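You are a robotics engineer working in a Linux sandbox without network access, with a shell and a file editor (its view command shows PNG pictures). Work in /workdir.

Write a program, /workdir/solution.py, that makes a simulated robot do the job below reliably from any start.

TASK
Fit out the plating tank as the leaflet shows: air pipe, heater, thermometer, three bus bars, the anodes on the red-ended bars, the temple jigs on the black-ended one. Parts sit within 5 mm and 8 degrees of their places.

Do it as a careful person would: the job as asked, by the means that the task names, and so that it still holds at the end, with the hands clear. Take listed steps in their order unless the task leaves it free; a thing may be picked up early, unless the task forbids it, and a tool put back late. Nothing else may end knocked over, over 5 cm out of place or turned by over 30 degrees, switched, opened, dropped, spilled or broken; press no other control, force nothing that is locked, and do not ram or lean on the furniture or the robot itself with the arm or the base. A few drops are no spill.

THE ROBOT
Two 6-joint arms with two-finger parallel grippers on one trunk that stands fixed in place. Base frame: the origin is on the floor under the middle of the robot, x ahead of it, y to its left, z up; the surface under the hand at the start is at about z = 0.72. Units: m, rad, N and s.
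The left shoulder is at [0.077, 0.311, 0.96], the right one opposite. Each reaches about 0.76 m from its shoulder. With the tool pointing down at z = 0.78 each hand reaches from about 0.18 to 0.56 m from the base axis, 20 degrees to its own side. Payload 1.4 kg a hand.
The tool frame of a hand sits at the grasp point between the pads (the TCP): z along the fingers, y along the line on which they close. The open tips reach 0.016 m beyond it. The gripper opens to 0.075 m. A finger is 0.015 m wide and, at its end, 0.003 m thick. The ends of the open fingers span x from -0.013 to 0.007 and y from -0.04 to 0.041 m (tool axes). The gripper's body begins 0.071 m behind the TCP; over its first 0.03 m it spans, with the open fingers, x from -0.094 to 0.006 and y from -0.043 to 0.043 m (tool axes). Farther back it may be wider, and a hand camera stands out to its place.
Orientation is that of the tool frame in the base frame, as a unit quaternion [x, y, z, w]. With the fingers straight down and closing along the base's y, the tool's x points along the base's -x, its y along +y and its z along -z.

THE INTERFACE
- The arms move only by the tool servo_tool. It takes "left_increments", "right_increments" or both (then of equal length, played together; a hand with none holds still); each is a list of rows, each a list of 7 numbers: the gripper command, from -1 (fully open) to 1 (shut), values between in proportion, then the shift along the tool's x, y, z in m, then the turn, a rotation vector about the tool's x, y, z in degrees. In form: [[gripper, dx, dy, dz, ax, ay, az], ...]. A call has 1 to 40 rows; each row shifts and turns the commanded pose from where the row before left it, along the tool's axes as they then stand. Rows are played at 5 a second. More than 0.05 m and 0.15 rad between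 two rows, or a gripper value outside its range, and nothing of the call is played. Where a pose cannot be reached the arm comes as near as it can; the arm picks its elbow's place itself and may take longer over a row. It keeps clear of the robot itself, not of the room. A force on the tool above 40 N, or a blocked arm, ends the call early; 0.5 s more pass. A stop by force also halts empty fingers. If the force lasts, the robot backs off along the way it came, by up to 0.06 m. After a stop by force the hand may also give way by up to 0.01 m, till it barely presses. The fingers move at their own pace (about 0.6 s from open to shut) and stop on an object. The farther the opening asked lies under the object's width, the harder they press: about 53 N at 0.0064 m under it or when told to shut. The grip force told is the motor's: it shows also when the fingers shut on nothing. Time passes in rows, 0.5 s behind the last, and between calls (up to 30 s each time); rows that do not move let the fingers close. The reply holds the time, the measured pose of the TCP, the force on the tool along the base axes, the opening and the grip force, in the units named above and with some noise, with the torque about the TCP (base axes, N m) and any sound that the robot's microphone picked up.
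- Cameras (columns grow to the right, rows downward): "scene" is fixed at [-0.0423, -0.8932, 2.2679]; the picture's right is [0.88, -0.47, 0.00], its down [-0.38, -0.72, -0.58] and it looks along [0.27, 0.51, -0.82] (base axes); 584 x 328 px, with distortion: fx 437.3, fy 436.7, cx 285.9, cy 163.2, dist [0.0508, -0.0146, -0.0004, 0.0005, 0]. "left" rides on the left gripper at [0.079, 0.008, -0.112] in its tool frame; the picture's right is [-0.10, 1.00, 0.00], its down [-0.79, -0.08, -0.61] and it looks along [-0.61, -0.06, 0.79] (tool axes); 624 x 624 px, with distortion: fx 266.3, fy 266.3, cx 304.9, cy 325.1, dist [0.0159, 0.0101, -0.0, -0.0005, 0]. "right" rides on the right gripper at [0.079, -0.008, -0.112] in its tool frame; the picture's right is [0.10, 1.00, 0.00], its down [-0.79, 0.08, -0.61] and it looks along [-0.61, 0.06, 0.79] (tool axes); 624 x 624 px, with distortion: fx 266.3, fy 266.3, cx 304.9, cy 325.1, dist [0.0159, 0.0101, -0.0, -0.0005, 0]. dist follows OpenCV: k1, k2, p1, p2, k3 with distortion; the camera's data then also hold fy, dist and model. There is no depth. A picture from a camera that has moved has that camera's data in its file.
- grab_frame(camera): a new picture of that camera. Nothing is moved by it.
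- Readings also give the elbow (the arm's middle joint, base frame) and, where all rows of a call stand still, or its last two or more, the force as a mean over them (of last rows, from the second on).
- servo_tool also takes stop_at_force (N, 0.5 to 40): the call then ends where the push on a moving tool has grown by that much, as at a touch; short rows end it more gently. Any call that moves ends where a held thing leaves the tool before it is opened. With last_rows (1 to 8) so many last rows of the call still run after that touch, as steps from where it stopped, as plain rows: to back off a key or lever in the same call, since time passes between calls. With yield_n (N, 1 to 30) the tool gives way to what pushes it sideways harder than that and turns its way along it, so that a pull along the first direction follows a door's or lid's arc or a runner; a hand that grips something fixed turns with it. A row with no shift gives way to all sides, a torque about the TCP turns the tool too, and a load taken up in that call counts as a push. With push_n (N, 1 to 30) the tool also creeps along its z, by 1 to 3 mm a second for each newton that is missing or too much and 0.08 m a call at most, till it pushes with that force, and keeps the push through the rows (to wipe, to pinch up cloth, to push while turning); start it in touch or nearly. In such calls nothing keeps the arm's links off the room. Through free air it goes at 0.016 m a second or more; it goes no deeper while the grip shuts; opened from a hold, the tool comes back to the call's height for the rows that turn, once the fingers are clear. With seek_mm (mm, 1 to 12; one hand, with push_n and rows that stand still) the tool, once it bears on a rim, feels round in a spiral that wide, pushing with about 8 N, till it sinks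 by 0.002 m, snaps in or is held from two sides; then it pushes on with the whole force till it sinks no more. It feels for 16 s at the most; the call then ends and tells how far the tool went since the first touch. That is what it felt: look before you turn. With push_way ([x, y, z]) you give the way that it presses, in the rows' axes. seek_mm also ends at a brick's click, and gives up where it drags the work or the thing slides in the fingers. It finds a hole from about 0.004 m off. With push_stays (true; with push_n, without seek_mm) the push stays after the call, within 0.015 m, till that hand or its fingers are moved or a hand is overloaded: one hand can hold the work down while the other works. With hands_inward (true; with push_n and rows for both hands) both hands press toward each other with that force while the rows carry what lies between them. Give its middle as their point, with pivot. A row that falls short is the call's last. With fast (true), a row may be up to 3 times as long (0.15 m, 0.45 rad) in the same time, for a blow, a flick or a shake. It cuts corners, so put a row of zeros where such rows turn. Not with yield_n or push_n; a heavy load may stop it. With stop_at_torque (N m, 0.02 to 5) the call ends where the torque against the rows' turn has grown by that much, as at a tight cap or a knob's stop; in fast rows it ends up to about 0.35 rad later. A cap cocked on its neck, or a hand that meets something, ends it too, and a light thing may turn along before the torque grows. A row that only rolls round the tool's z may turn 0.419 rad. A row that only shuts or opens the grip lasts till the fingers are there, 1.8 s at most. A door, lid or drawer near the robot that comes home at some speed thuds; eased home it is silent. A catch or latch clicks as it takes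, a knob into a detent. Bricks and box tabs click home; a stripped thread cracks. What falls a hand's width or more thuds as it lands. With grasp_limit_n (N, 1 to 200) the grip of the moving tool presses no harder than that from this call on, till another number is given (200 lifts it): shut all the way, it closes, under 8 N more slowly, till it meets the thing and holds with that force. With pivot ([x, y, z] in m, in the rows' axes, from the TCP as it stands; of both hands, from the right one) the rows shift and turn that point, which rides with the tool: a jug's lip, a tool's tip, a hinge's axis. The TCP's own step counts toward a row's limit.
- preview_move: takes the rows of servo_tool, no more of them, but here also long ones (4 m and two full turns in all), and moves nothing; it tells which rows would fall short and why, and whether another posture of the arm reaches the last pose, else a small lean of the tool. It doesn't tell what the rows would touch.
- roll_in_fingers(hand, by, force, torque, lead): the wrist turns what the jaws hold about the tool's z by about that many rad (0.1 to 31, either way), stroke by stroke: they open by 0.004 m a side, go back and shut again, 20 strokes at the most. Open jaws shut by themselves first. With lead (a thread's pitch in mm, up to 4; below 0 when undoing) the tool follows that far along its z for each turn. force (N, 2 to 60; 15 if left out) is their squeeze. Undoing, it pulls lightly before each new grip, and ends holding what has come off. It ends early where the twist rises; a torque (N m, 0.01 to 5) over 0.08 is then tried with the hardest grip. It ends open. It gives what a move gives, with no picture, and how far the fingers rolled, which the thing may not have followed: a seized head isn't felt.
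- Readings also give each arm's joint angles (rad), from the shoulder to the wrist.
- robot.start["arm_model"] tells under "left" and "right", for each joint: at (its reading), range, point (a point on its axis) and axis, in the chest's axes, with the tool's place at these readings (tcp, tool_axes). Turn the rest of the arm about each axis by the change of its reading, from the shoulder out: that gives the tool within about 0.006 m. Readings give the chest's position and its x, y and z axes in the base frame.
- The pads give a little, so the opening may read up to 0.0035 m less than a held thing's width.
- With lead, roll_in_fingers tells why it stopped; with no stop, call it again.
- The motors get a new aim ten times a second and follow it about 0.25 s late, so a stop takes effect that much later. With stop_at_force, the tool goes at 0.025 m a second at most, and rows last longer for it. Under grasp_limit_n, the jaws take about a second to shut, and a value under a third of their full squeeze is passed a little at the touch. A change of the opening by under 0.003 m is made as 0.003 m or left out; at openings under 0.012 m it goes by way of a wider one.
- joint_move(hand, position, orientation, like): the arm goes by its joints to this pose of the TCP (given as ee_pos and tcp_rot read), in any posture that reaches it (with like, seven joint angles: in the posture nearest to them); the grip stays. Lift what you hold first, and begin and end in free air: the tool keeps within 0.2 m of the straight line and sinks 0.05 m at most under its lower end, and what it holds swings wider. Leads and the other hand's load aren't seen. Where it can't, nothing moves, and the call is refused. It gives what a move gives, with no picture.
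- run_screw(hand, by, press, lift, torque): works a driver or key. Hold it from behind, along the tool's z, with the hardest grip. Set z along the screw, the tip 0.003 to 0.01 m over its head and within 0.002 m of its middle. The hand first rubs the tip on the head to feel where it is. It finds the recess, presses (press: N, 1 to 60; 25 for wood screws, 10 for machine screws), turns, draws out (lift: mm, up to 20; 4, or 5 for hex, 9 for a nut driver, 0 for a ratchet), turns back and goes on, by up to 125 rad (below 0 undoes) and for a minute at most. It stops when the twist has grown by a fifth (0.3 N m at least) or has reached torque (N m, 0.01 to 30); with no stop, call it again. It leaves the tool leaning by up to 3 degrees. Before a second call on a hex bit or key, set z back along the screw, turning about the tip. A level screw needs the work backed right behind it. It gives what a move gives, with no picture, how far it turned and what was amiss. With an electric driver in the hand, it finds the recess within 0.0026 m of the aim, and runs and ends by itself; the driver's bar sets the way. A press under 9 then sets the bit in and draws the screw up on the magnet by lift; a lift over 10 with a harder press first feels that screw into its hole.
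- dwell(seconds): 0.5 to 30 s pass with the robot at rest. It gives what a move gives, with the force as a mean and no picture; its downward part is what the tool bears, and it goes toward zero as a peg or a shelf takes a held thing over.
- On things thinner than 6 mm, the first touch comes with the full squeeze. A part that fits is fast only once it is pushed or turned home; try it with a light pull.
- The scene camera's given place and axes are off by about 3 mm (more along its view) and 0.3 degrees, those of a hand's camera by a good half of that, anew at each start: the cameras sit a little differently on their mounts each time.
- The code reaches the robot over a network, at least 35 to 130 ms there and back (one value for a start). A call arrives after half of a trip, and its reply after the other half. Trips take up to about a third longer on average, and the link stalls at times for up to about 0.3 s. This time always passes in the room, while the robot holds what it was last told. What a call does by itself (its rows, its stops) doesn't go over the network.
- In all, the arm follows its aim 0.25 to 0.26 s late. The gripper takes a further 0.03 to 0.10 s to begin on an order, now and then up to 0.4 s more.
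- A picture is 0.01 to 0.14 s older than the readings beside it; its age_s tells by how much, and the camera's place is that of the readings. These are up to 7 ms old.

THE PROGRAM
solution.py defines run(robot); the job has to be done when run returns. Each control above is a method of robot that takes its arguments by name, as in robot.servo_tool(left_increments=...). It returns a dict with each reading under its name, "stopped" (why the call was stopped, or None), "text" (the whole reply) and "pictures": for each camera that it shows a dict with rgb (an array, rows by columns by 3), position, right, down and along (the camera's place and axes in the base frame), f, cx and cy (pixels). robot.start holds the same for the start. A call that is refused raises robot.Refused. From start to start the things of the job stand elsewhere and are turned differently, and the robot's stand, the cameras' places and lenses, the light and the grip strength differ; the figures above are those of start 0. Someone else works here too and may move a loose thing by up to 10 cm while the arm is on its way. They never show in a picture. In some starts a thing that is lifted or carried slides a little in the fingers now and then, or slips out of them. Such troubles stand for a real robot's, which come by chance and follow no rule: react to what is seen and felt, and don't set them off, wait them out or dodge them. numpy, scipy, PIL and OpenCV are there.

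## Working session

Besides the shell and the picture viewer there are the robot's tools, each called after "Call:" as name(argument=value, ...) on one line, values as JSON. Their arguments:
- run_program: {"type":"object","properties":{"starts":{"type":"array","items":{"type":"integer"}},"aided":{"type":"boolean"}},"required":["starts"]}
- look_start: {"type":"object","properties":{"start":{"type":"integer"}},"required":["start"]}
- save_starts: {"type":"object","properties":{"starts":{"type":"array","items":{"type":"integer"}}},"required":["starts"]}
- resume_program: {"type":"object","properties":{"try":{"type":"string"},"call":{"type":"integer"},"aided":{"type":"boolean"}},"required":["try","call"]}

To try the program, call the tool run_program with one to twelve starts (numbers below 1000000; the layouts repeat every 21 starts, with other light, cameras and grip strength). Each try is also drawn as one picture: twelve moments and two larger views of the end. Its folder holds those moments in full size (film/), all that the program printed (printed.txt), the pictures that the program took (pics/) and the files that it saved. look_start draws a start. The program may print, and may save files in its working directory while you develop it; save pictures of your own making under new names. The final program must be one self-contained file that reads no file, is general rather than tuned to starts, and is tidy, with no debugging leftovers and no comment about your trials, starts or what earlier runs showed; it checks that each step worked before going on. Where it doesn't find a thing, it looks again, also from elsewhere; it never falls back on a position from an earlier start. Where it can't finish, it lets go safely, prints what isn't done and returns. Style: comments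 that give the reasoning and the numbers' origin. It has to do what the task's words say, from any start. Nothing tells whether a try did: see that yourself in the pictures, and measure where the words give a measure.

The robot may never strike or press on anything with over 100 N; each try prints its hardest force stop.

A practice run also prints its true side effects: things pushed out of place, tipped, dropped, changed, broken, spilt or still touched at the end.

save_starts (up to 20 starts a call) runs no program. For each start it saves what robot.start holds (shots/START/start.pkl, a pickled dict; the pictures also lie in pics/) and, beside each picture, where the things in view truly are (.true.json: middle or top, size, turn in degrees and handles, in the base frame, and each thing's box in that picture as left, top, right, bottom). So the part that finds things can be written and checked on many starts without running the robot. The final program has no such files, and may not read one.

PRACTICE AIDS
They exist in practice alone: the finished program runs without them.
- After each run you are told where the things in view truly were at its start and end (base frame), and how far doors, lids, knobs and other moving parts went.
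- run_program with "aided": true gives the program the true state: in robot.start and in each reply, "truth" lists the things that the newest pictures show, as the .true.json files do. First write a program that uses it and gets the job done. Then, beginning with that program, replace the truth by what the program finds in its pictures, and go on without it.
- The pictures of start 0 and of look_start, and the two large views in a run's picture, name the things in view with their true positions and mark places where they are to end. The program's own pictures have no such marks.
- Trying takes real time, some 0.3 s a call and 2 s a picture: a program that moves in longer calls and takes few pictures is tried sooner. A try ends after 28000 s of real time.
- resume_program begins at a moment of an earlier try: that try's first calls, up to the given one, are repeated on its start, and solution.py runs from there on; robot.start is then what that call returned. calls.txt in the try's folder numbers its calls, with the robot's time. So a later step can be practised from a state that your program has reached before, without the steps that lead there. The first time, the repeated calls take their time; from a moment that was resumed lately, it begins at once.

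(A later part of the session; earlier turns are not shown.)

View /workdir/v/a.png

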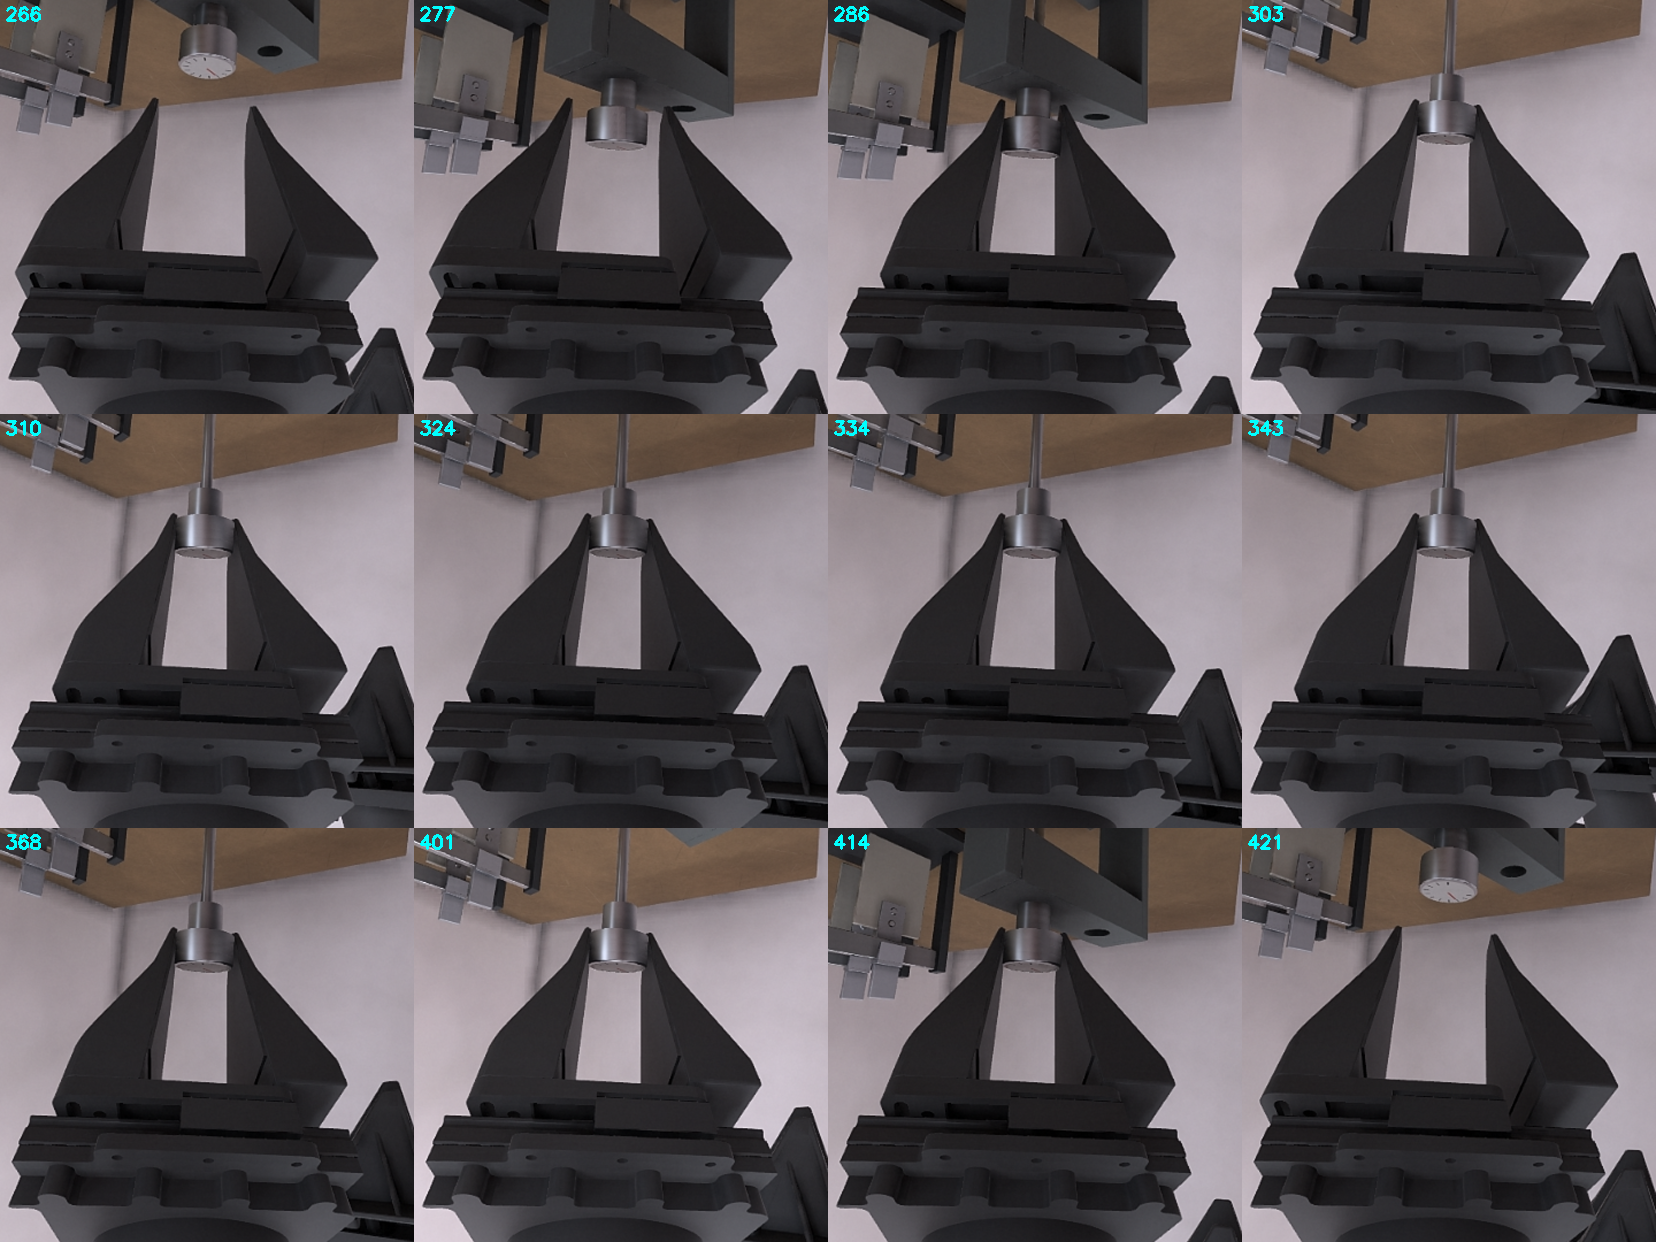

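Call:
run_program(starts=[142,143,144,145,146,147,148,149,150,1003,2018,3042], aided=false)

```text
start 142: the program ran to its end; ended at 1506 s after 1320 calls; force stops 0; side effects: none; picture: runs/037_start142/film.png
truly, at the start (base frame, m): plating tank middle [0.541, -0.099, 0.779], turned -88.0 degrees; air pipe middle [0.354, -0.392, 0.797], turned -86.0 degrees; rod heater middle [0.373, 0.219, 0.799], turned -68.0 degrees; stem thermometer middle [0.391, 0.172, 0.795], turned -68.0 degrees; red-ended bus bar middle [0.362, -0.09, 0.74], turned -88.0 degrees; black-ended bus bar middle [0.332, -0.091, 0.74], turned -88.0 degrees; red-ended bus bar middle [0.392, -0.089, 0.74], turned -88.0 degrees; nickel anode middle [0.496, 0.24, 0.805], turned -98.0 degrees; nickel anode middle [0.486, 0.167, 0.805], turned -98.0 degrees; nickel anode middle [0.566, 0.231, 0.805], turned -98.0 degrees; nickel anode middle [0.555, 0.157, 0.805], turned -98.0 degrees; temple jig middle [0.473, -0.376, 0.805], turned -92.0 degrees; temple jig middle [0.543, -0.378, 0.805], turned -92.0 degrees; bar rest middle [0.362, -0.09, 0.729], turned -88.0 degrees; jig stand middle [0.508, -0.377, 0.78], turned -92.0 degrees; heater holder middle [0.382, 0.196, 0.772], turned -68.0 degrees
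truly, at the end (base frame, m): plating tank middle [0.541, -0.099, 0.779], turned -88.0 degrees; air pipe middle [0.54, -0.083, 0.805], turned -87.0 degrees; rod heater middle [0.562, 0.013, 0.813], turned -87.0 degrees; stem thermometer middle [0.572, -0.21, 0.809], turned -88.0 degrees; red-ended bus bar middle [0.493, -0.1, 0.838], turned -87.0 degrees; black-ended bus bar middle [0.54, -0.097, 0.838], turned -88.0 degrees; red-ended bus bar middle [0.589, -0.096, 0.838], turned -88.0 degrees; nickel anode middle [0.587, -0.047, 0.813], turned -88.0 degrees; nickel anode middle [0.591, -0.148, 0.813], turned -88.0 degrees; nickel anode middle [0.49, -0.052, 0.813], turned -87.0 degrees; nickel anode middle [0.495, -0.151, 0.813], turned -87.0 degrees; temple jig middle [0.542, -0.158, 0.813], turned -87.0 degrees; temple jig middle [0.537, -0.037, 0.813], turned -88.0 degrees; jig stand middle [0.508, -0.377, 0.78], turned -92.0 degrees; heater holder middle [0.382, 0.195, 0.772], turned -68.0 degrees; anode stand middle [0.526, 0.199, 0.78], turned -98.0 degrees
The tank is fitted out.

start 143: the program ran to its end; ended at 1654 s after 1423 calls; force stops 0; side effects: none; picture: runs/037_start143/film.png
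truly, at the start (base frame, m): plating tank middle [0.559, -0.074, 0.779], turned -88.0 degrees; air pipe middle [0.405, -0.389, 0.797], turned -81.0 degrees; rod heater middle [0.383, 0.244, 0.799], turned -83.0 degrees; stem thermometer middle [0.389, 0.194, 0.795], turned -83.0 degrees; red-ended bus bar middle [0.38, -0.09, 0.74], turned -84.0 degrees; black-ended bus bar middle [0.35, -0.093, 0.74], turned -84.0 degrees; red-ended bus bar middle [0.41, -0.087, 0.74], turned -84.0 degrees; nickel anode middle [0.52, 0.232, 0.805], turned -104.0 degrees; nickel anode middle [0.502, 0.161, 0.805], turned -104.0 degrees; nickel anode middle [0.588, 0.216, 0.805], turned -104.0 degrees; nickel anode middle [0.57, 0.144, 0.805], turned -104.0 degrees; temple jig middle [0.514, -0.365, 0.805], turned -73.0 degrees; temple jig middle [0.581, -0.344, 0.805], turned -73.0 degrees; bar rest middle [0.38, -0.09, 0.729], turned -84.0 degrees; heater holder middle [0.386, 0.219, 0.772], turned -83.0 degrees; jig stand middle [0.548, -0.354, 0.78], turned -73.0 degrees
truly, at the end (base frame, m): plating tank middle [0.56, -0.074, 0.779], turned -88.0 degrees; air pipe middle [0.558, -0.059, 0.805], turned -88.0 degrees; rod heater middle [0.582, 0.037, 0.813], turned -79.0 degrees; stem thermometer middle [0.589, -0.184, 0.809], turned -92.0 degrees; red-ended bus bar middle [0.512, -0.076, 0.838], turned -88.0 degrees; black-ended bus bar middle [0.56, -0.073, 0.838], turned -88.0 degrees; red-ended bus bar middle [0.608, -0.071, 0.838], turned -88.0 degrees; nickel anode middle [0.606, -0.021, 0.813], turned -88.0 degrees; nickel anode middle [0.61, -0.12, 0.813], turned -88.0 degrees; nickel anode middle [0.51, -0.028, 0.813], turned -88.0 degrees; nickel anode middle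 [0.514, -0.126, 0.813], turned -88.0 degrees; temple jig middle [0.562, -0.133, 0.813], turned -87.0 degrees; temple jig middle [0.557, -0.013, 0.813], turned -88.0 degrees; heater holder middle [0.387, 0.219, 0.772], turned -84.0 degrees; jig stand middle [0.548, -0.354, 0.78], turned -73.0 degrees; anode stand middle [0.545, 0.188, 0.78], turned -104.0 degrees
Trying again: the heater has slid in the fingers.
The tank is fitted out.

start 144: the program ran to its end; ended at 1640 s after 1401 calls; force stops 0; side effects: none; picture: runs/037_start144/film.png
truly, at the start (base frame, m): plating tank middle [0.572, -0.093, 0.779], turned -88.0 degrees; air pipe middle [0.397, -0.337, 0.797], turned -82.0 degrees; rod heater middle [0.37, 0.254, 0.799], turned -59.0 degrees; stem thermometer middle [0.395, 0.211, 0.795], turned -59.0 degrees; red-ended bus bar middle [0.4, -0.044, 0.74], turned -94.0 degrees; black-ended bus bar middle [0.37, -0.042, 0.74], turned -94.0 degrees; red-ended bus bar middle [0.43, -0.046, 0.74], turned -94.0 degrees; nickel anode middle [0.553, 0.274, 0.805], turned -115.0 degrees; nickel anode middle [0.521, 0.207, 0.805], turned -115.0 degrees; nickel anode middle [0.616, 0.245, 0.805], turned -115.0 degrees; nickel anode middle [0.585, 0.178, 0.805], turned -115.0 degrees; temple jig middle [0.498, -0.366, 0.805], turned -101.0 degrees; temple jig middle [0.566, -0.379, 0.805], turned -101.0 degrees; bar rest middle [0.4, -0.044, 0.729], turned -94.0 degrees; heater holder middle [0.383, 0.233, 0.772], turned -59.0 degrees; jig stand middle [0.532, -0.373, 0.78], turned -101.0 degrees
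truly, at the end (base frame, m): plating tank middle [0.571, -0.094, 0.779], turned -88.0 degrees; air pipe middle [0.57, -0.078, 0.805], turned -88.0 degrees; rod heater middle [0.595, 0.018, 0.813], turned -88.0 degrees; stem thermometer middle [0.601, -0.204, 0.809], turned -93.0 degrees; red-ended bus bar middle [0.523, -0.094, 0.838], turned -88.0 degrees; black-ended bus bar middle [0.571, -0.093, 0.838], turned -88.0 degrees; red-ended bus bar middle [0.62, -0.091, 0.838], turned -88.0 degrees; nickel anode middle [0.618, -0.042, 0.813], turned -88.0 degrees; nickel anode middle [0.621, -0.142, 0.813], turned -88.0 degrees; nickel anode middle [0.521, -0.045, 0.813], turned -88.0 degrees; nickel anode middle [0.524, -0.144, 0.813], turned -88.0 degrees; temple jig middle [0.573, -0.153, 0.813], turned -88.0 degrees; temple jig middle [0.569, -0.033, 0.813], turned -88.0 degrees; heater holder middle [0.382, 0.233, 0.772], turned -59.0 degrees; jig stand middle [0.532, -0.373, 0.78], turned -101.0 degrees; anode stand middle [0.569, 0.226, 0.78], turned -115.0 degrees
Trying again: the bus bar has slid in the fingers.
The tank is fitted out.

start 145: the program ran to its end; ended at 1532 s after 1330 calls; force stops 0; side effects: none; picture: runs/037_start145/film.png
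truly, at the start (base frame, m): plating tank middle [0.59, -0.093, 0.779], turned -92.0 degrees; air pipe middle [0.396, -0.305, 0.797], turned -93.0 degrees; rod heater middle [0.377, 0.252, 0.799], turned -109.0 degrees; stem thermometer middle [0.361, 0.205, 0.795], turned -109.0 degrees; red-ended bus bar middle [0.364, -0.027, 0.74], turned -91.0 degrees; black-ended bus bar middle [0.334, -0.026, 0.74], turned -91.0 degrees; red-ended bus bar middle [0.394, -0.027, 0.74], turned -91.0 degrees; nickel anode middle [0.502, 0.211, 0.805], turned -83.0 degrees; nickel anode middle [0.511, 0.138, 0.805], turned -83.0 degrees; nickel anode middle [0.572, 0.22, 0.805], turned -83.0 degrees; nickel anode middle [0.581, 0.147, 0.805], turned -83.0 degrees; temple jig middle [0.53, -0.359, 0.805], turned -66.0 degrees; temple jig middle [0.594, -0.33, 0.805], turned -66.0 degrees; bar rest middle [0.364, -0.027, 0.729], turned -91.0 degrees; heater holder middle [0.369, 0.229, 0.772], turned -109.0 degrees; jig stand middle [0.563, -0.344, 0.78], turned -66.0 degrees
truly, at the end (base frame, m): plating tank middle [0.59, -0.093, 0.779], turned -92.0 degrees; air pipe middle [0.59, -0.078, 0.805], turned -92.0 degrees; rod heater middle [0.621, 0.016, 0.813], turned -92.0 degrees; stem thermometer middle [0.611, -0.205, 0.809], turned -89.0 degrees; red-ended bus bar middle [0.542, -0.09, 0.838], turned -92.0 degrees; black-ended bus bar middle [0.59, -0.093, 0.838], turned -93.0 degrees; red-ended bus bar middle [0.638, -0.094, 0.838], turned -92.0 degrees; nickel anode middle [0.64, -0.045, 0.813], turned -92.0 degrees; nickel anode middle [0.636, -0.143, 0.813], turned -92.0 degrees; nickel anode middle [0.544, -0.041, 0.813], turned -92.0 degrees; nickel anode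 middle [0.54, -0.14, 0.813], turned -92.0 degrees; temple jig middle [0.587, -0.151, 0.813], turned -92.0 degrees; temple jig middle [0.592, -0.031, 0.813], turned -93.0 degrees; jig stand middle [0.563, -0.344, 0.78], turned -66.0 degrees; anode stand middle [0.541, 0.179, 0.78], turned -83.0 degrees
The tank is fitted out.

start 146: the program ran to its end; ended at 1855 s after 1560 calls; force stops 0; side effects: none; picture: runs/037_start146/film.png
truly, at the start (base frame, m): plating tank middle [0.58, -0.07, 0.779], turned -83.0 degrees; air pipe middle [0.386, -0.354, 0.797], turned -86.0 degrees; rod heater middle [0.364, 0.23, 0.799], turned -81.0 degrees; stem thermometer middle [0.372, 0.181, 0.795], turned -81.0 degrees; red-ended bus bar middle [0.398, -0.048, 0.74], turned -95.0 degrees; black-ended bus bar middle [0.369, -0.045, 0.74], turned -95.0 degrees; red-ended bus bar middle [0.428, -0.05, 0.74], turned -95.0 degrees; nickel anode middle [0.522, 0.216, 0.805], turned -74.0 degrees; nickel anode middle [0.543, 0.145, 0.805], turned -74.0 degrees; nickel anode middle [0.589, 0.236, 0.805], turned -74.0 degrees; nickel anode middle [0.61, 0.165, 0.805], turned -74.0 degrees; temple jig middle [0.501, -0.362, 0.805], turned -83.0 degrees; temple jig middle [0.57, -0.353, 0.805], turned -83.0 degrees; bar rest middle [0.398, -0.048, 0.729], turned -95.0 degrees; heater holder middle [0.368, 0.205, 0.772], turned -81.0 degrees; jig stand middle [0.536, -0.358, 0.78], turned -83.0 degrees
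truly, at the end (base frame, m): plating tank middle [0.58, -0.07, 0.779], turned -83.0 degrees; air pipe middle [0.577, -0.053, 0.805], turned -83.0 degrees; rod heater middle [0.593, 0.043, 0.813], turned -84.0 degrees; stem thermometer middle [0.619, -0.177, 0.809], turned -83.0 degrees; red-ended bus bar middle [0.532, -0.076, 0.838], turned -83.0 degrees; black-ended bus bar middle [0.58, -0.07, 0.838], turned -83.0 degrees; red-ended bus bar middle [0.627, -0.063, 0.838], turned -83.0 degrees; nickel anode middle [0.62, -0.014, 0.813], turned -83.0 degrees; nickel anode middle [0.633, -0.113, 0.813], turned -83.0 degrees; nickel anode middle [0.526, -0.028, 0.813], turned -83.0 degrees; nickel anode middle [0.538, -0.126, 0.813], turned -83.0 degrees; temple jig middle [0.587, -0.13, 0.813], turned -83.0 degrees; temple jig middle [0.572, -0.01, 0.813], turned -83.0 degrees; jig stand middle [0.536, -0.358, 0.78], turned -83.0 degrees; anode stand middle [0.564, 0.195, 0.78], turned -73.0 degrees
Trying again: the bus bar has slid in the fingers.
Trying again: the anode has slid in the fingers.
Trying again: the anode stand is not where it was.
The tank is fitted out.

start 147: the program ran to its end; ended at 1370 s after 1235 calls; force stops 0; side effects: none; picture: runs/037_start147/film.png
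truly, at the start (base frame, m): plating tank middle [0.54, -0.045, 0.779], turned -92.0 degrees; air pipe middle [0.418, -0.337, 0.797], turned -85.0 degrees; rod heater middle [0.391, 0.276, 0.799], turned -73.0 degrees; stem thermometer middle [0.406, 0.228, 0.795], turned -73.0 degrees; red-ended bus bar middle [0.362, -0.046, 0.74], turned -88.0 degrees; black-ended bus bar middle [0.332, -0.047, 0.74], turned -88.0 degrees; red-ended bus bar middle [0.392, -0.045, 0.74], turned -88.0 degrees; nickel anode middle [0.501, 0.244, 0.805], turned -89.0 degrees; nickel anode middle [0.502, 0.17, 0.805], turned -89.0 degrees; nickel anode middle [0.571, 0.245, 0.805], turned -89.0 degrees; nickel anode middle [0.572, 0.171, 0.805], turned -89.0 degrees; temple jig middle [0.54, -0.376, 0.805], turned -62.0 degrees; temple jig middle [0.602, -0.343, 0.805], turned -62.0 degrees; bar rest middle [0.362, -0.046, 0.729], turned -88.0 degrees; heater holder middle [0.399, 0.252, 0.772], turned -73.0 degrees; jig stand middle [0.571, -0.359, 0.78], turned -62.0 degrees
truly, at the end (base frame, m): plating tank middle [0.54, -0.045, 0.779], turned -92.0 degrees; air pipe middle [0.54, -0.029, 0.805], turned -92.0 degrees; rod heater middle [0.571, 0.064, 0.813], turned -92.0 degrees; stem thermometer middle [0.563, -0.157, 0.809], turned -90.0 degrees; red-ended bus bar middle [0.492, -0.043, 0.838], turned -92.0 degrees; black-ended bus bar middle [0.54, -0.045, 0.838], turned -92.0 degrees; red-ended bus bar middle [0.589, -0.047, 0.838], turned -92.0 degrees; nickel anode middle [0.591, 0.003, 0.813], turned -92.0 degrees; nickel anode middle [0.587, -0.097, 0.813], turned -92.0 degrees; nickel anode middle [0.494, 0.006, 0.813], turned -92.0 degrees; nickel anode middle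 [0.49, -0.094, 0.813], turned -92.0 degrees; temple jig middle [0.537, -0.105, 0.813], turned -92.0 degrees; temple jig middle [0.542, 0.016, 0.813], turned -92.0 degrees; heater holder middle [0.4, 0.251, 0.772], turned -74.0 degrees; jig stand middle [0.571, -0.359, 0.78], turned -62.0 degrees; anode stand middle [0.536, 0.208, 0.78], turned -89.0 degrees
The tank is fitted out.

start 148: the program ran to its end; ended at 1614 s after 1328 calls; force stops 0; side effects: none; picture: runs/037_start148/film.png
truly, at the start (base frame, m): plating tank middle [0.555, -0.078, 0.779], turned -79.0 degrees; air pipe middle [0.423, -0.434, 0.797], turned -98.0 degrees; rod heater middle [0.373, 0.205, 0.799], turned -67.0 degrees; stem thermometer middle [0.392, 0.159, 0.795], turned -67.0 degrees; red-ended bus bar middle [0.372, -0.085, 0.74], turned -94.0 degrees; black-ended bus bar middle [0.342, -0.083, 0.74], turned -94.0 degrees; red-ended bus bar middle [0.402, -0.088, 0.74], turned -94.0 degrees; nickel anode middle [0.499, 0.218, 0.805], turned -98.0 degrees; nickel anode middle [0.489, 0.145, 0.805], turned -98.0 degrees; nickel anode middle [0.569, 0.209, 0.805], turned -98.0 degrees; nickel anode middle [0.559, 0.136, 0.805], turned -98.0 degrees; temple jig middle [0.547, -0.343, 0.805], turned -96.0 degrees; temple jig middle [0.617, -0.35, 0.805], turned -96.0 degrees; bar rest middle [0.372, -0.085, 0.729], turned -94.0 degrees; heater holder middle [0.383, 0.182, 0.772], turned -67.0 degrees; anode stand middle [0.529, 0.177, 0.78], turned -98.0 degrees
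truly, at the end (base frame, m): plating tank middle [0.555, -0.078, 0.779], turned -79.0 degrees; air pipe middle [0.55, -0.062, 0.805], turned -79.0 degrees; rod heater middle [0.559, 0.036, 0.813], turned -77.0 degrees; stem thermometer middle [0.601, -0.181, 0.809], turned -79.0 degrees; red-ended bus bar middle [0.507, -0.087, 0.838], turned -79.0 degrees; black-ended bus bar middle [0.554, -0.078, 0.838], turned -79.0 degrees; red-ended bus bar middle [0.602, -0.067, 0.838], turned -79.0 degrees; nickel anode middle [0.592, -0.019, 0.813], turned -79.0 degrees; nickel anode middle [0.611, -0.116, 0.813], turned -79.0 degrees; nickel anode middle [0.497, -0.039, 0.813], turned -79.0 degrees; nickel anode middle [0.516, -0.135, 0.813], turned -79.0 degrees; temple jig middle [0.566, -0.137, 0.813], turned -78.0 degrees; temple jig middle [0.542, -0.019, 0.813], turned -79.0 degrees; heater holder middle [0.383, 0.182, 0.772], turned -67.0 degrees; jig stand middle [0.582, -0.347, 0.78], turned -96.0 degrees; anode stand middle [0.529, 0.177, 0.78], turned -98.0 degrees
The tank is fitted out.

start 149: the program ran to its end; ended at 1345 s after 1232 calls; force stops 0; side effects: none; picture: runs/037_start149/film.png
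truly, at the start (base frame, m): plating tank middle [0.568, -0.096, 0.779], turned -85.0 degrees; air pipe middle [0.369, -0.376, 0.797], turned -85.0 degrees; rod heater middle [0.378, 0.228, 0.799], turned -61.0 degrees; stem thermometer middle [0.402, 0.184, 0.795], turned -61.0 degrees; red-ended bus bar middle [0.38, -0.095, 0.74], turned -95.0 degrees; black-ended bus bar middle [0.35, -0.092, 0.74], turned -95.0 degrees; red-ended bus bar middle [0.41, -0.098, 0.74], turned -95.0 degrees; nickel anode middle [0.494, 0.211, 0.805], turned -80.0 degrees; nickel anode middle [0.506, 0.138, 0.805], turned -80.0 degrees; nickel anode middle [0.563, 0.223, 0.805], turned -80.0 degrees; nickel anode middle [0.575, 0.15, 0.805], turned -80.0 degrees; temple jig middle [0.495, -0.331, 0.805], turned -99.0 degrees; temple jig middle [0.564, -0.342, 0.805], turned -99.0 degrees; bar rest middle [0.38, -0.095, 0.729], turned -95.0 degrees; jig stand middle [0.53, -0.337, 0.78], turned -99.0 degrees; heater holder middle [0.39, 0.206, 0.772], turned -61.0 degrees
truly, at the end (base frame, m): plating tank middle [0.568, -0.096, 0.779], turned -85.0 degrees; air pipe middle [0.566, -0.08, 0.805], turned -85.0 degrees; rod heater middle [0.583, 0.016, 0.813], turned -91.0 degrees; stem thermometer middle [0.604, -0.204, 0.809], turned -93.0 degrees; red-ended bus bar middle [0.52, -0.099, 0.838], turned -85.0 degrees; black-ended bus bar middle [0.568, -0.095, 0.838], turned -85.0 degrees; red-ended bus bar middle [0.616, -0.09, 0.838], turned -85.0 degrees; nickel anode middle [0.612, -0.042, 0.813], turned -85.0 degrees; nickel anode middle [0.621, -0.14, 0.813], turned -85.0 degrees; nickel anode middle [0.516, -0.051, 0.813], turned -85.0 degrees; nickel anode middle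 [0.525, -0.149, 0.813], turned -85.0 degrees; temple jig middle [0.573, -0.154, 0.813], turned -84.0 degrees; temple jig middle [0.562, -0.035, 0.813], turned -85.0 degrees; heater holder middle [0.39, 0.206, 0.772], turned -61.0 degrees; jig stand middle [0.53, -0.337, 0.78], turned -99.0 degrees; anode stand middle [0.534, 0.181, 0.78], turned -80.0 degrees
The tank is fitted out.

start 150: the program ran to its end; ended at 1499 s after 1277 calls; force stops 0; side effects: none; picture: runs/037_start150/film.png
truly, at the start (base frame, m): plating tank middle [0.543, -0.065, 0.779], turned -96.0 degrees; air pipe middle [0.363, -0.406, 0.797], turned -94.0 degrees; rod heater middle [0.397, 0.26, 0.799], turned -78.0 degrees; stem thermometer middle [0.408, 0.211, 0.795], turned -78.0 degrees; red-ended bus bar middle [0.383, -0.074, 0.74], turned -90.0 degrees; black-ended bus bar middle [0.353, -0.074, 0.74], turned -90.0 degrees; red-ended bus bar middle [0.413, -0.074, 0.74], turned -90.0 degrees; nickel anode middle [0.553, 0.256, 0.805], turned -126.0 degrees; nickel anode middle [0.509, 0.196, 0.805], turned -126.0 degrees; nickel anode middle [0.61, 0.215, 0.805], turned -126.0 degrees; nickel anode middle [0.566, 0.155, 0.805], turned -126.0 degrees; temple jig middle [0.485, -0.297, 0.805], turned -94.0 degrees; temple jig middle [0.555, -0.302, 0.805], turned -94.0 degrees; bar rest middle [0.383, -0.074, 0.729], turned -90.0 degrees; heater holder middle [0.402, 0.235, 0.772], turned -78.0 degrees; jig stand middle [0.521, -0.3, 0.78], turned -94.0 degrees
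truly, at the end (base frame, m): plating tank middle [0.543, -0.065, 0.779], turned -96.0 degrees; air pipe middle [0.544, -0.051, 0.805], turned -96.0 degrees; rod heater middle [0.581, 0.042, 0.813], turned -89.0 degrees; stem thermometer middle [0.557, -0.178, 0.809], turned -96.0 degrees; red-ended bus bar middle [0.495, -0.059, 0.838], turned -96.0 degrees; black-ended bus bar middle [0.543, -0.063, 0.838], turned -96.0 degrees; red-ended bus bar middle [0.591, -0.069, 0.838], turned -96.0 degrees; nickel anode middle [0.596, -0.02, 0.813], turned -96.0 degrees; nickel anode middle [0.586, -0.118, 0.813], turned -96.0 degrees; nickel anode middle [0.5, -0.01, 0.813], turned -96.0 degrees; nickel anode middle [0.489, -0.11, 0.813], turned -96.0 degrees; temple jig middle [0.536, -0.124, 0.813], turned -96.0 degrees; temple jig middle [0.549, -0.003, 0.813], turned -96.0 degrees; heater holder middle [0.402, 0.235, 0.772], turned -78.0 degrees; jig stand middle [0.512, -0.322, 0.78], turned -95.0 degrees; anode stand middle [0.559, 0.206, 0.78], turned -126.0 degrees
Trying again: the heater has slid in the fingers.
The tank is fitted out.

start 1003: the program ran to its end; ended at 1544 s after 1320 calls; force stops 0; side effects: none; picture: runs/037_start1003/film.png
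truly, at the start (base frame, m): plating tank middle [0.541, -0.099, 0.779], turned -88.0 degrees; air pipe middle [0.354, -0.392, 0.797], turned -86.0 degrees; rod heater middle [0.373, 0.219, 0.799], turned -68.0 degrees; stem thermometer middle [0.391, 0.172, 0.795], turned -68.0 degrees; red-ended bus bar middle [0.362, -0.09, 0.74], turned -88.0 degrees; black-ended bus bar middle [0.332, -0.091, 0.74], turned -88.0 degrees; red-ended bus bar middle [0.392, -0.089, 0.74], turned -88.0 degrees; nickel anode middle [0.496, 0.24, 0.805], turned -98.0 degrees; nickel anode middle [0.486, 0.167, 0.805], turned -98.0 degrees; nickel anode middle [0.566, 0.231, 0.805], turned -98.0 degrees; nickel anode middle [0.555, 0.157, 0.805], turned -98.0 degrees; temple jig middle [0.473, -0.376, 0.805], turned -92.0 degrees; temple jig middle [0.543, -0.378, 0.805], turned -92.0 degrees; bar rest middle [0.362, -0.09, 0.729], turned -88.0 degrees; heater holder middle [0.382, 0.196, 0.772], turned -68.0 degrees; jig stand middle [0.508, -0.377, 0.78], turned -92.0 degrees
truly, at the end (base frame, m): plating tank middle [0.541, -0.1, 0.779], turned -88.0 degrees; air pipe middle [0.54, -0.084, 0.805], turned -88.0 degrees; rod heater middle [0.563, 0.012, 0.813], turned -87.0 degrees; stem thermometer middle [0.572, -0.208, 0.809], turned -89.0 degrees; red-ended bus bar middle [0.493, -0.103, 0.838], turned -88.0 degrees; black-ended bus bar middle [0.54, -0.099, 0.838], turned -88.0 degrees; red-ended bus bar middle [0.589, -0.097, 0.838], turned -88.0 degrees; nickel anode middle [0.587, -0.047, 0.813], turned -88.0 degrees; nickel anode middle [0.591, -0.147, 0.813], turned -88.0 degrees; nickel anode middle [0.491, -0.054, 0.813], turned -88.0 degrees; nickel anode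 middle [0.495, -0.152, 0.813], turned -88.0 degrees; temple jig middle [0.543, -0.159, 0.813], turned -87.0 degrees; temple jig middle [0.538, -0.038, 0.813], turned -88.0 degrees; jig stand middle [0.508, -0.377, 0.78], turned -92.0 degrees; heater holder middle [0.382, 0.196, 0.772], turned -68.0 degrees; anode stand middle [0.526, 0.199, 0.78], turned -98.0 degrees
The tank is fitted out.

start 2018: the program ran to its end; ended at 1424 s after 1258 calls; force stops 0; side effects: none; picture: runs/037_start2018/film.png
truly, at the start (base frame, m): plating tank middle [0.568, -0.096, 0.779], turned -85.0 degrees; air pipe middle [0.369, -0.376, 0.797], turned -85.0 degrees; rod heater middle [0.378, 0.228, 0.799], turned -61.0 degrees; stem thermometer middle [0.402, 0.184, 0.795], turned -61.0 degrees; red-ended bus bar middle [0.38, -0.095, 0.74], turned -95.0 degrees; black-ended bus bar middle [0.35, -0.092, 0.74], turned -95.0 degrees; red-ended bus bar middle [0.41, -0.098, 0.74], turned -95.0 degrees; nickel anode middle [0.494, 0.211, 0.805], turned -80.0 degrees; nickel anode middle [0.506, 0.138, 0.805], turned -80.0 degrees; nickel anode middle [0.563, 0.223, 0.805], turned -80.0 degrees; nickel anode middle [0.575, 0.15, 0.805], turned -80.0 degrees; temple jig middle [0.495, -0.331, 0.805], turned -99.0 degrees; temple jig middle [0.564, -0.342, 0.805], turned -99.0 degrees; bar rest middle [0.38, -0.095, 0.729], turned -95.0 degrees; heater holder middle [0.39, 0.206, 0.772], turned -61.0 degrees; jig stand middle [0.53, -0.337, 0.78], turned -99.0 degrees
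truly, at the end (base frame, m): plating tank middle [0.568, -0.096, 0.779], turned -85.0 degrees; air pipe middle [0.566, -0.081, 0.805], turned -84.0 degrees; rod heater middle [0.584, 0.017, 0.813], turned -85.0 degrees; stem thermometer middle [0.605, -0.205, 0.809], turned -86.0 degrees; red-ended bus bar middle [0.52, -0.099, 0.838], turned -85.0 degrees; black-ended bus bar middle [0.568, -0.095, 0.838], turned -85.0 degrees; red-ended bus bar middle [0.616, -0.092, 0.838], turned -85.0 degrees; nickel anode middle [0.611, -0.041, 0.813], turned -85.0 degrees; nickel anode middle [0.621, -0.141, 0.813], turned -85.0 degrees; nickel anode middle [0.515, -0.05, 0.813], turned -85.0 degrees; nickel anode middle [0.524, -0.149, 0.813], turned -85.0 degrees; temple jig middle [0.573, -0.155, 0.813], turned -84.0 degrees; temple jig middle [0.562, -0.035, 0.813], turned -85.0 degrees; heater holder middle [0.39, 0.206, 0.772], turned -61.0 degrees; jig stand middle [0.53, -0.337, 0.78], turned -99.0 degrees; anode stand middle [0.534, 0.181, 0.78], turned -80.0 degrees
The tank is fitted out.

start 3042: the program ran to its end; ended at 1544 s after 1325 calls; force stops 0; side effects: none; picture: runs/037_start3042/film.png
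truly, at the start (base frame, m): plating tank middle [0.572, -0.093, 0.779], turned -88.0 degrees; air pipe middle [0.397, -0.337, 0.797], turned -82.0 degrees; rod heater middle [0.37, 0.254, 0.799], turned -59.0 degrees; stem thermometer middle [0.395, 0.211, 0.795], turned -59.0 degrees; red-ended bus bar middle [0.4, -0.044, 0.74], turned -94.0 degrees; black-ended bus bar middle [0.37, -0.042, 0.74], turned -94.0 degrees; red-ended bus bar middle [0.43, -0.046, 0.74], turned -94.0 degrees; nickel anode middle [0.553, 0.274, 0.805], turned -115.0 degrees; nickel anode middle [0.521, 0.207, 0.805], turned -115.0 degrees; nickel anode middle [0.616, 0.245, 0.805], turned -115.0 degrees; nickel anode middle [0.585, 0.178, 0.805], turned -115.0 degrees; temple jig middle [0.498, -0.366, 0.805], turned -101.0 degrees; temple jig middle [0.566, -0.379, 0.805], turned -101.0 degrees; bar rest middle [0.4, -0.044, 0.729], turned -94.0 degrees; heater holder middle [0.383, 0.233, 0.772], turned -59.0 degrees; jig stand middle [0.532, -0.373, 0.78], turned -101.0 degrees
truly, at the end (base frame, m): plating tank middle [0.572, -0.093, 0.779], turned -88.0 degrees; air pipe middle [0.57, -0.077, 0.805], turned -88.0 degrees; rod heater middle [0.595, 0.019, 0.813], turned -88.0 degrees; stem thermometer middle [0.601, -0.204, 0.809], turned -90.0 degrees; red-ended bus bar middle [0.525, -0.095, 0.838], turned -88.0 degrees; black-ended bus bar middle [0.572, -0.093, 0.838], turned -88.0 degrees; red-ended bus bar middle [0.621, -0.091, 0.838], turned -88.0 degrees; nickel anode middle [0.619, -0.041, 0.813], turned -88.0 degrees; nickel anode middle [0.622, -0.142, 0.813], turned -88.0 degrees; nickel anode middle [0.523, -0.046, 0.813], turned -88.0 degrees; nickel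 anode middle [0.526, -0.144, 0.813], turned -88.0 degrees; temple jig middle [0.573, -0.153, 0.813], turned -87.0 degrees; temple jig middle [0.57, -0.033, 0.813], turned -88.0 degrees; heater holder middle [0.382, 0.233, 0.772], turned -59.0 degrees; jig stand middle [0.532, -0.373, 0.78], turned -101.0 degrees; anode stand middle [0.569, 0.226, 0.78], turned -115.0 degrees
The tank is fitted out.
```

```bash
cd /workdir && ls runs/037_start149/pics | grep png | sort -n | tr '\n' ' ' | sed 's/.png//g; s/right/R/g; s/left/L/g' | cut -c1-1500; echo; ls runs/037_start143/pics | grep png | sort -n | tr '\n' ' ' | sed 's/.png//g; s/right/R/g; s/left/L/g' | cut -c1-900; echo; ls shots | head -30; ls v | head -80
```

```text
000_L 000_R 000_scene 008_L 013_R 019_L 025_R 029_R 033_R 044_R 049_R 056_R 061_R 068_R 077_R 085_R 096_R 104_R 112_R 115_R 126_R 135_R 152_R 156_R 163_R 171_R 184_R 196_R 206_R 213_R 216_R 226_R 235_R 252_R 256_R 263_R 271_R 281_R 293_R 301_R 307_R 311_R 321_R 327_R 336_R 340_R 348_R 355_R 360_R 365_R 373_R 380_R 388_R 391_R 401_R 410_R 418_R 423_R 430_R 437_R 442_R 447_R 454_R 461_R 469_R 473_R 483_R 487_R 495_R 500_R 507_R 515_R 520_R 526_R 533_R 540_R 550_L 554_R 557_R 560_R 571_R 576_R 596_R 600_R 606_R 615_R 622_R 632_R 639_R 646_L 649_L 659_L 665_L 685_L 688_L 694_L 703_L 711_L 721_L 728_L 735_R 739_R 749_R 757_R 776_R 779_R 785_R 795_R 802_R 812_R 819_R 825_L 828_L 839_L 844_L 863_L 866_L 872_L 882_L 889_L 899_L 906_L 913_R 916_R 927_R 931_R 950_R 953_R 959_R 968_R 975_R 986_R 993_R 1000_L 1003_L 1013_L 1021_L 1041_L 1044_L 1050_L 1059_L 1066_L 1076_L 1083_L 1090_R 1093_R 1103_R 1107_R 1125_R 1128_R 1135_R 1142_R 1150_R 1158_R 1165_R 1175_R 1182_R 1188_R 1191_R 1201_R 1205_R 1223_R 1227_R 1234_R 1240_R 1248_R 1255_R 1262_R 1272_R 1279_R 1286_L 1291_R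 

000_L 000_R 000_scene 008_L 013_R 019_L 025_R 029_R 032_R 044_R 053_R 061_R 066_R 073_R 082_R 090_R 101_R 109_R 119_L 123_L 134_L 143_L 160_L 168_L 175_L 183_L 193_L 205_L 213_L 220_L 224_L 234_L 243_L 261_L 265_L 272_L 280_L 290_L 302_L 310_L 318_R 321_R 332_R 341_R 357_R 361_R 368_R 375_R 384_R 397_R 404_R 411_R 414_R 424_R 430_R 440_R 443_R 450_R 458_R 464_R 469_R 475_R 483_R 492_R 495_R 505_R 514_R 523_R 527_R 535_R 542_R 547_R 552_R 558_R 566_R 575_R 578_R 588_R 595_R 604_R 607_R 614_R 622_R 627_R 632_R 639_R 646_R 656_L 660_R 664_L 668_L 678_L 684_L 703_L 707_L 713_L 722_L 729_L 739_L 746_L 754_R 757_R 767_R 773_R 793_R 797_R 803_R 812_R 820_R 830_R 837_R 845_L 848_L 858_L 862_L 881_L 884_L 890_L 900_L 907_L 917_L 924_L 931_R 934_R 945_R 950_R 969_R 972_R 978_R 987_R 994_R 1005_R 1012_R 1018_L 1021_L 1031_L 1035_L 1054_L 1058_L 1065_L 1074_L 1081_L 1091_L 1098_L 1104_R 1107_R 1118_

0
1
10
11
12
13
14
15
16
17
18
19
2
20
3
4
5
6
7
8
9
018_start10.png
018_start2.png
X.pkl
a.png
b.png
listing.txt
o.txt
o1.txt
o2.txt
p1.pkl
p2.pkl
plan.png
sc16.png
sc2.png
scenes_a.png
scenes_b.png
```

```bash
cd /workdir && cat > dev/pics.py <<'P'
import sys,glob,cv2,numpy as np
run=sys.argv[1]; x0,y0,x1,y1,k,cols=map(float,sys.argv[2].split(',')); ims=[]; cols=int(cols)
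for n in sys.argv[3:]:
    f=glob.glob('runs/%s/pics/%03d_*.png'%(run,int(n)))[0]
    im=cv2.imread(f)[int(y0):int(y1),int(x0):int(x1)]; im=cv2.resize(im,None,fx=k,fy=k,interpolation=cv2.INTER_CUBIC)
    cv2.putText(im,n,(5,20),0,.6,(255,255,0),2); ims.append(im)
while len(ims)%cols: ims.append(0*ims[0])
cv2.imwrite('v/a.png',np.vstack([np.hstack(ims[i:i+cols]) for i in range(0,len(ims),cols)]))
P
python3 dev/pics.py 037_start149 230,190,390,350,2.5,4 112 115 126 135 196 206 213 216 226 235 293 301
```

```text
(no output)
```

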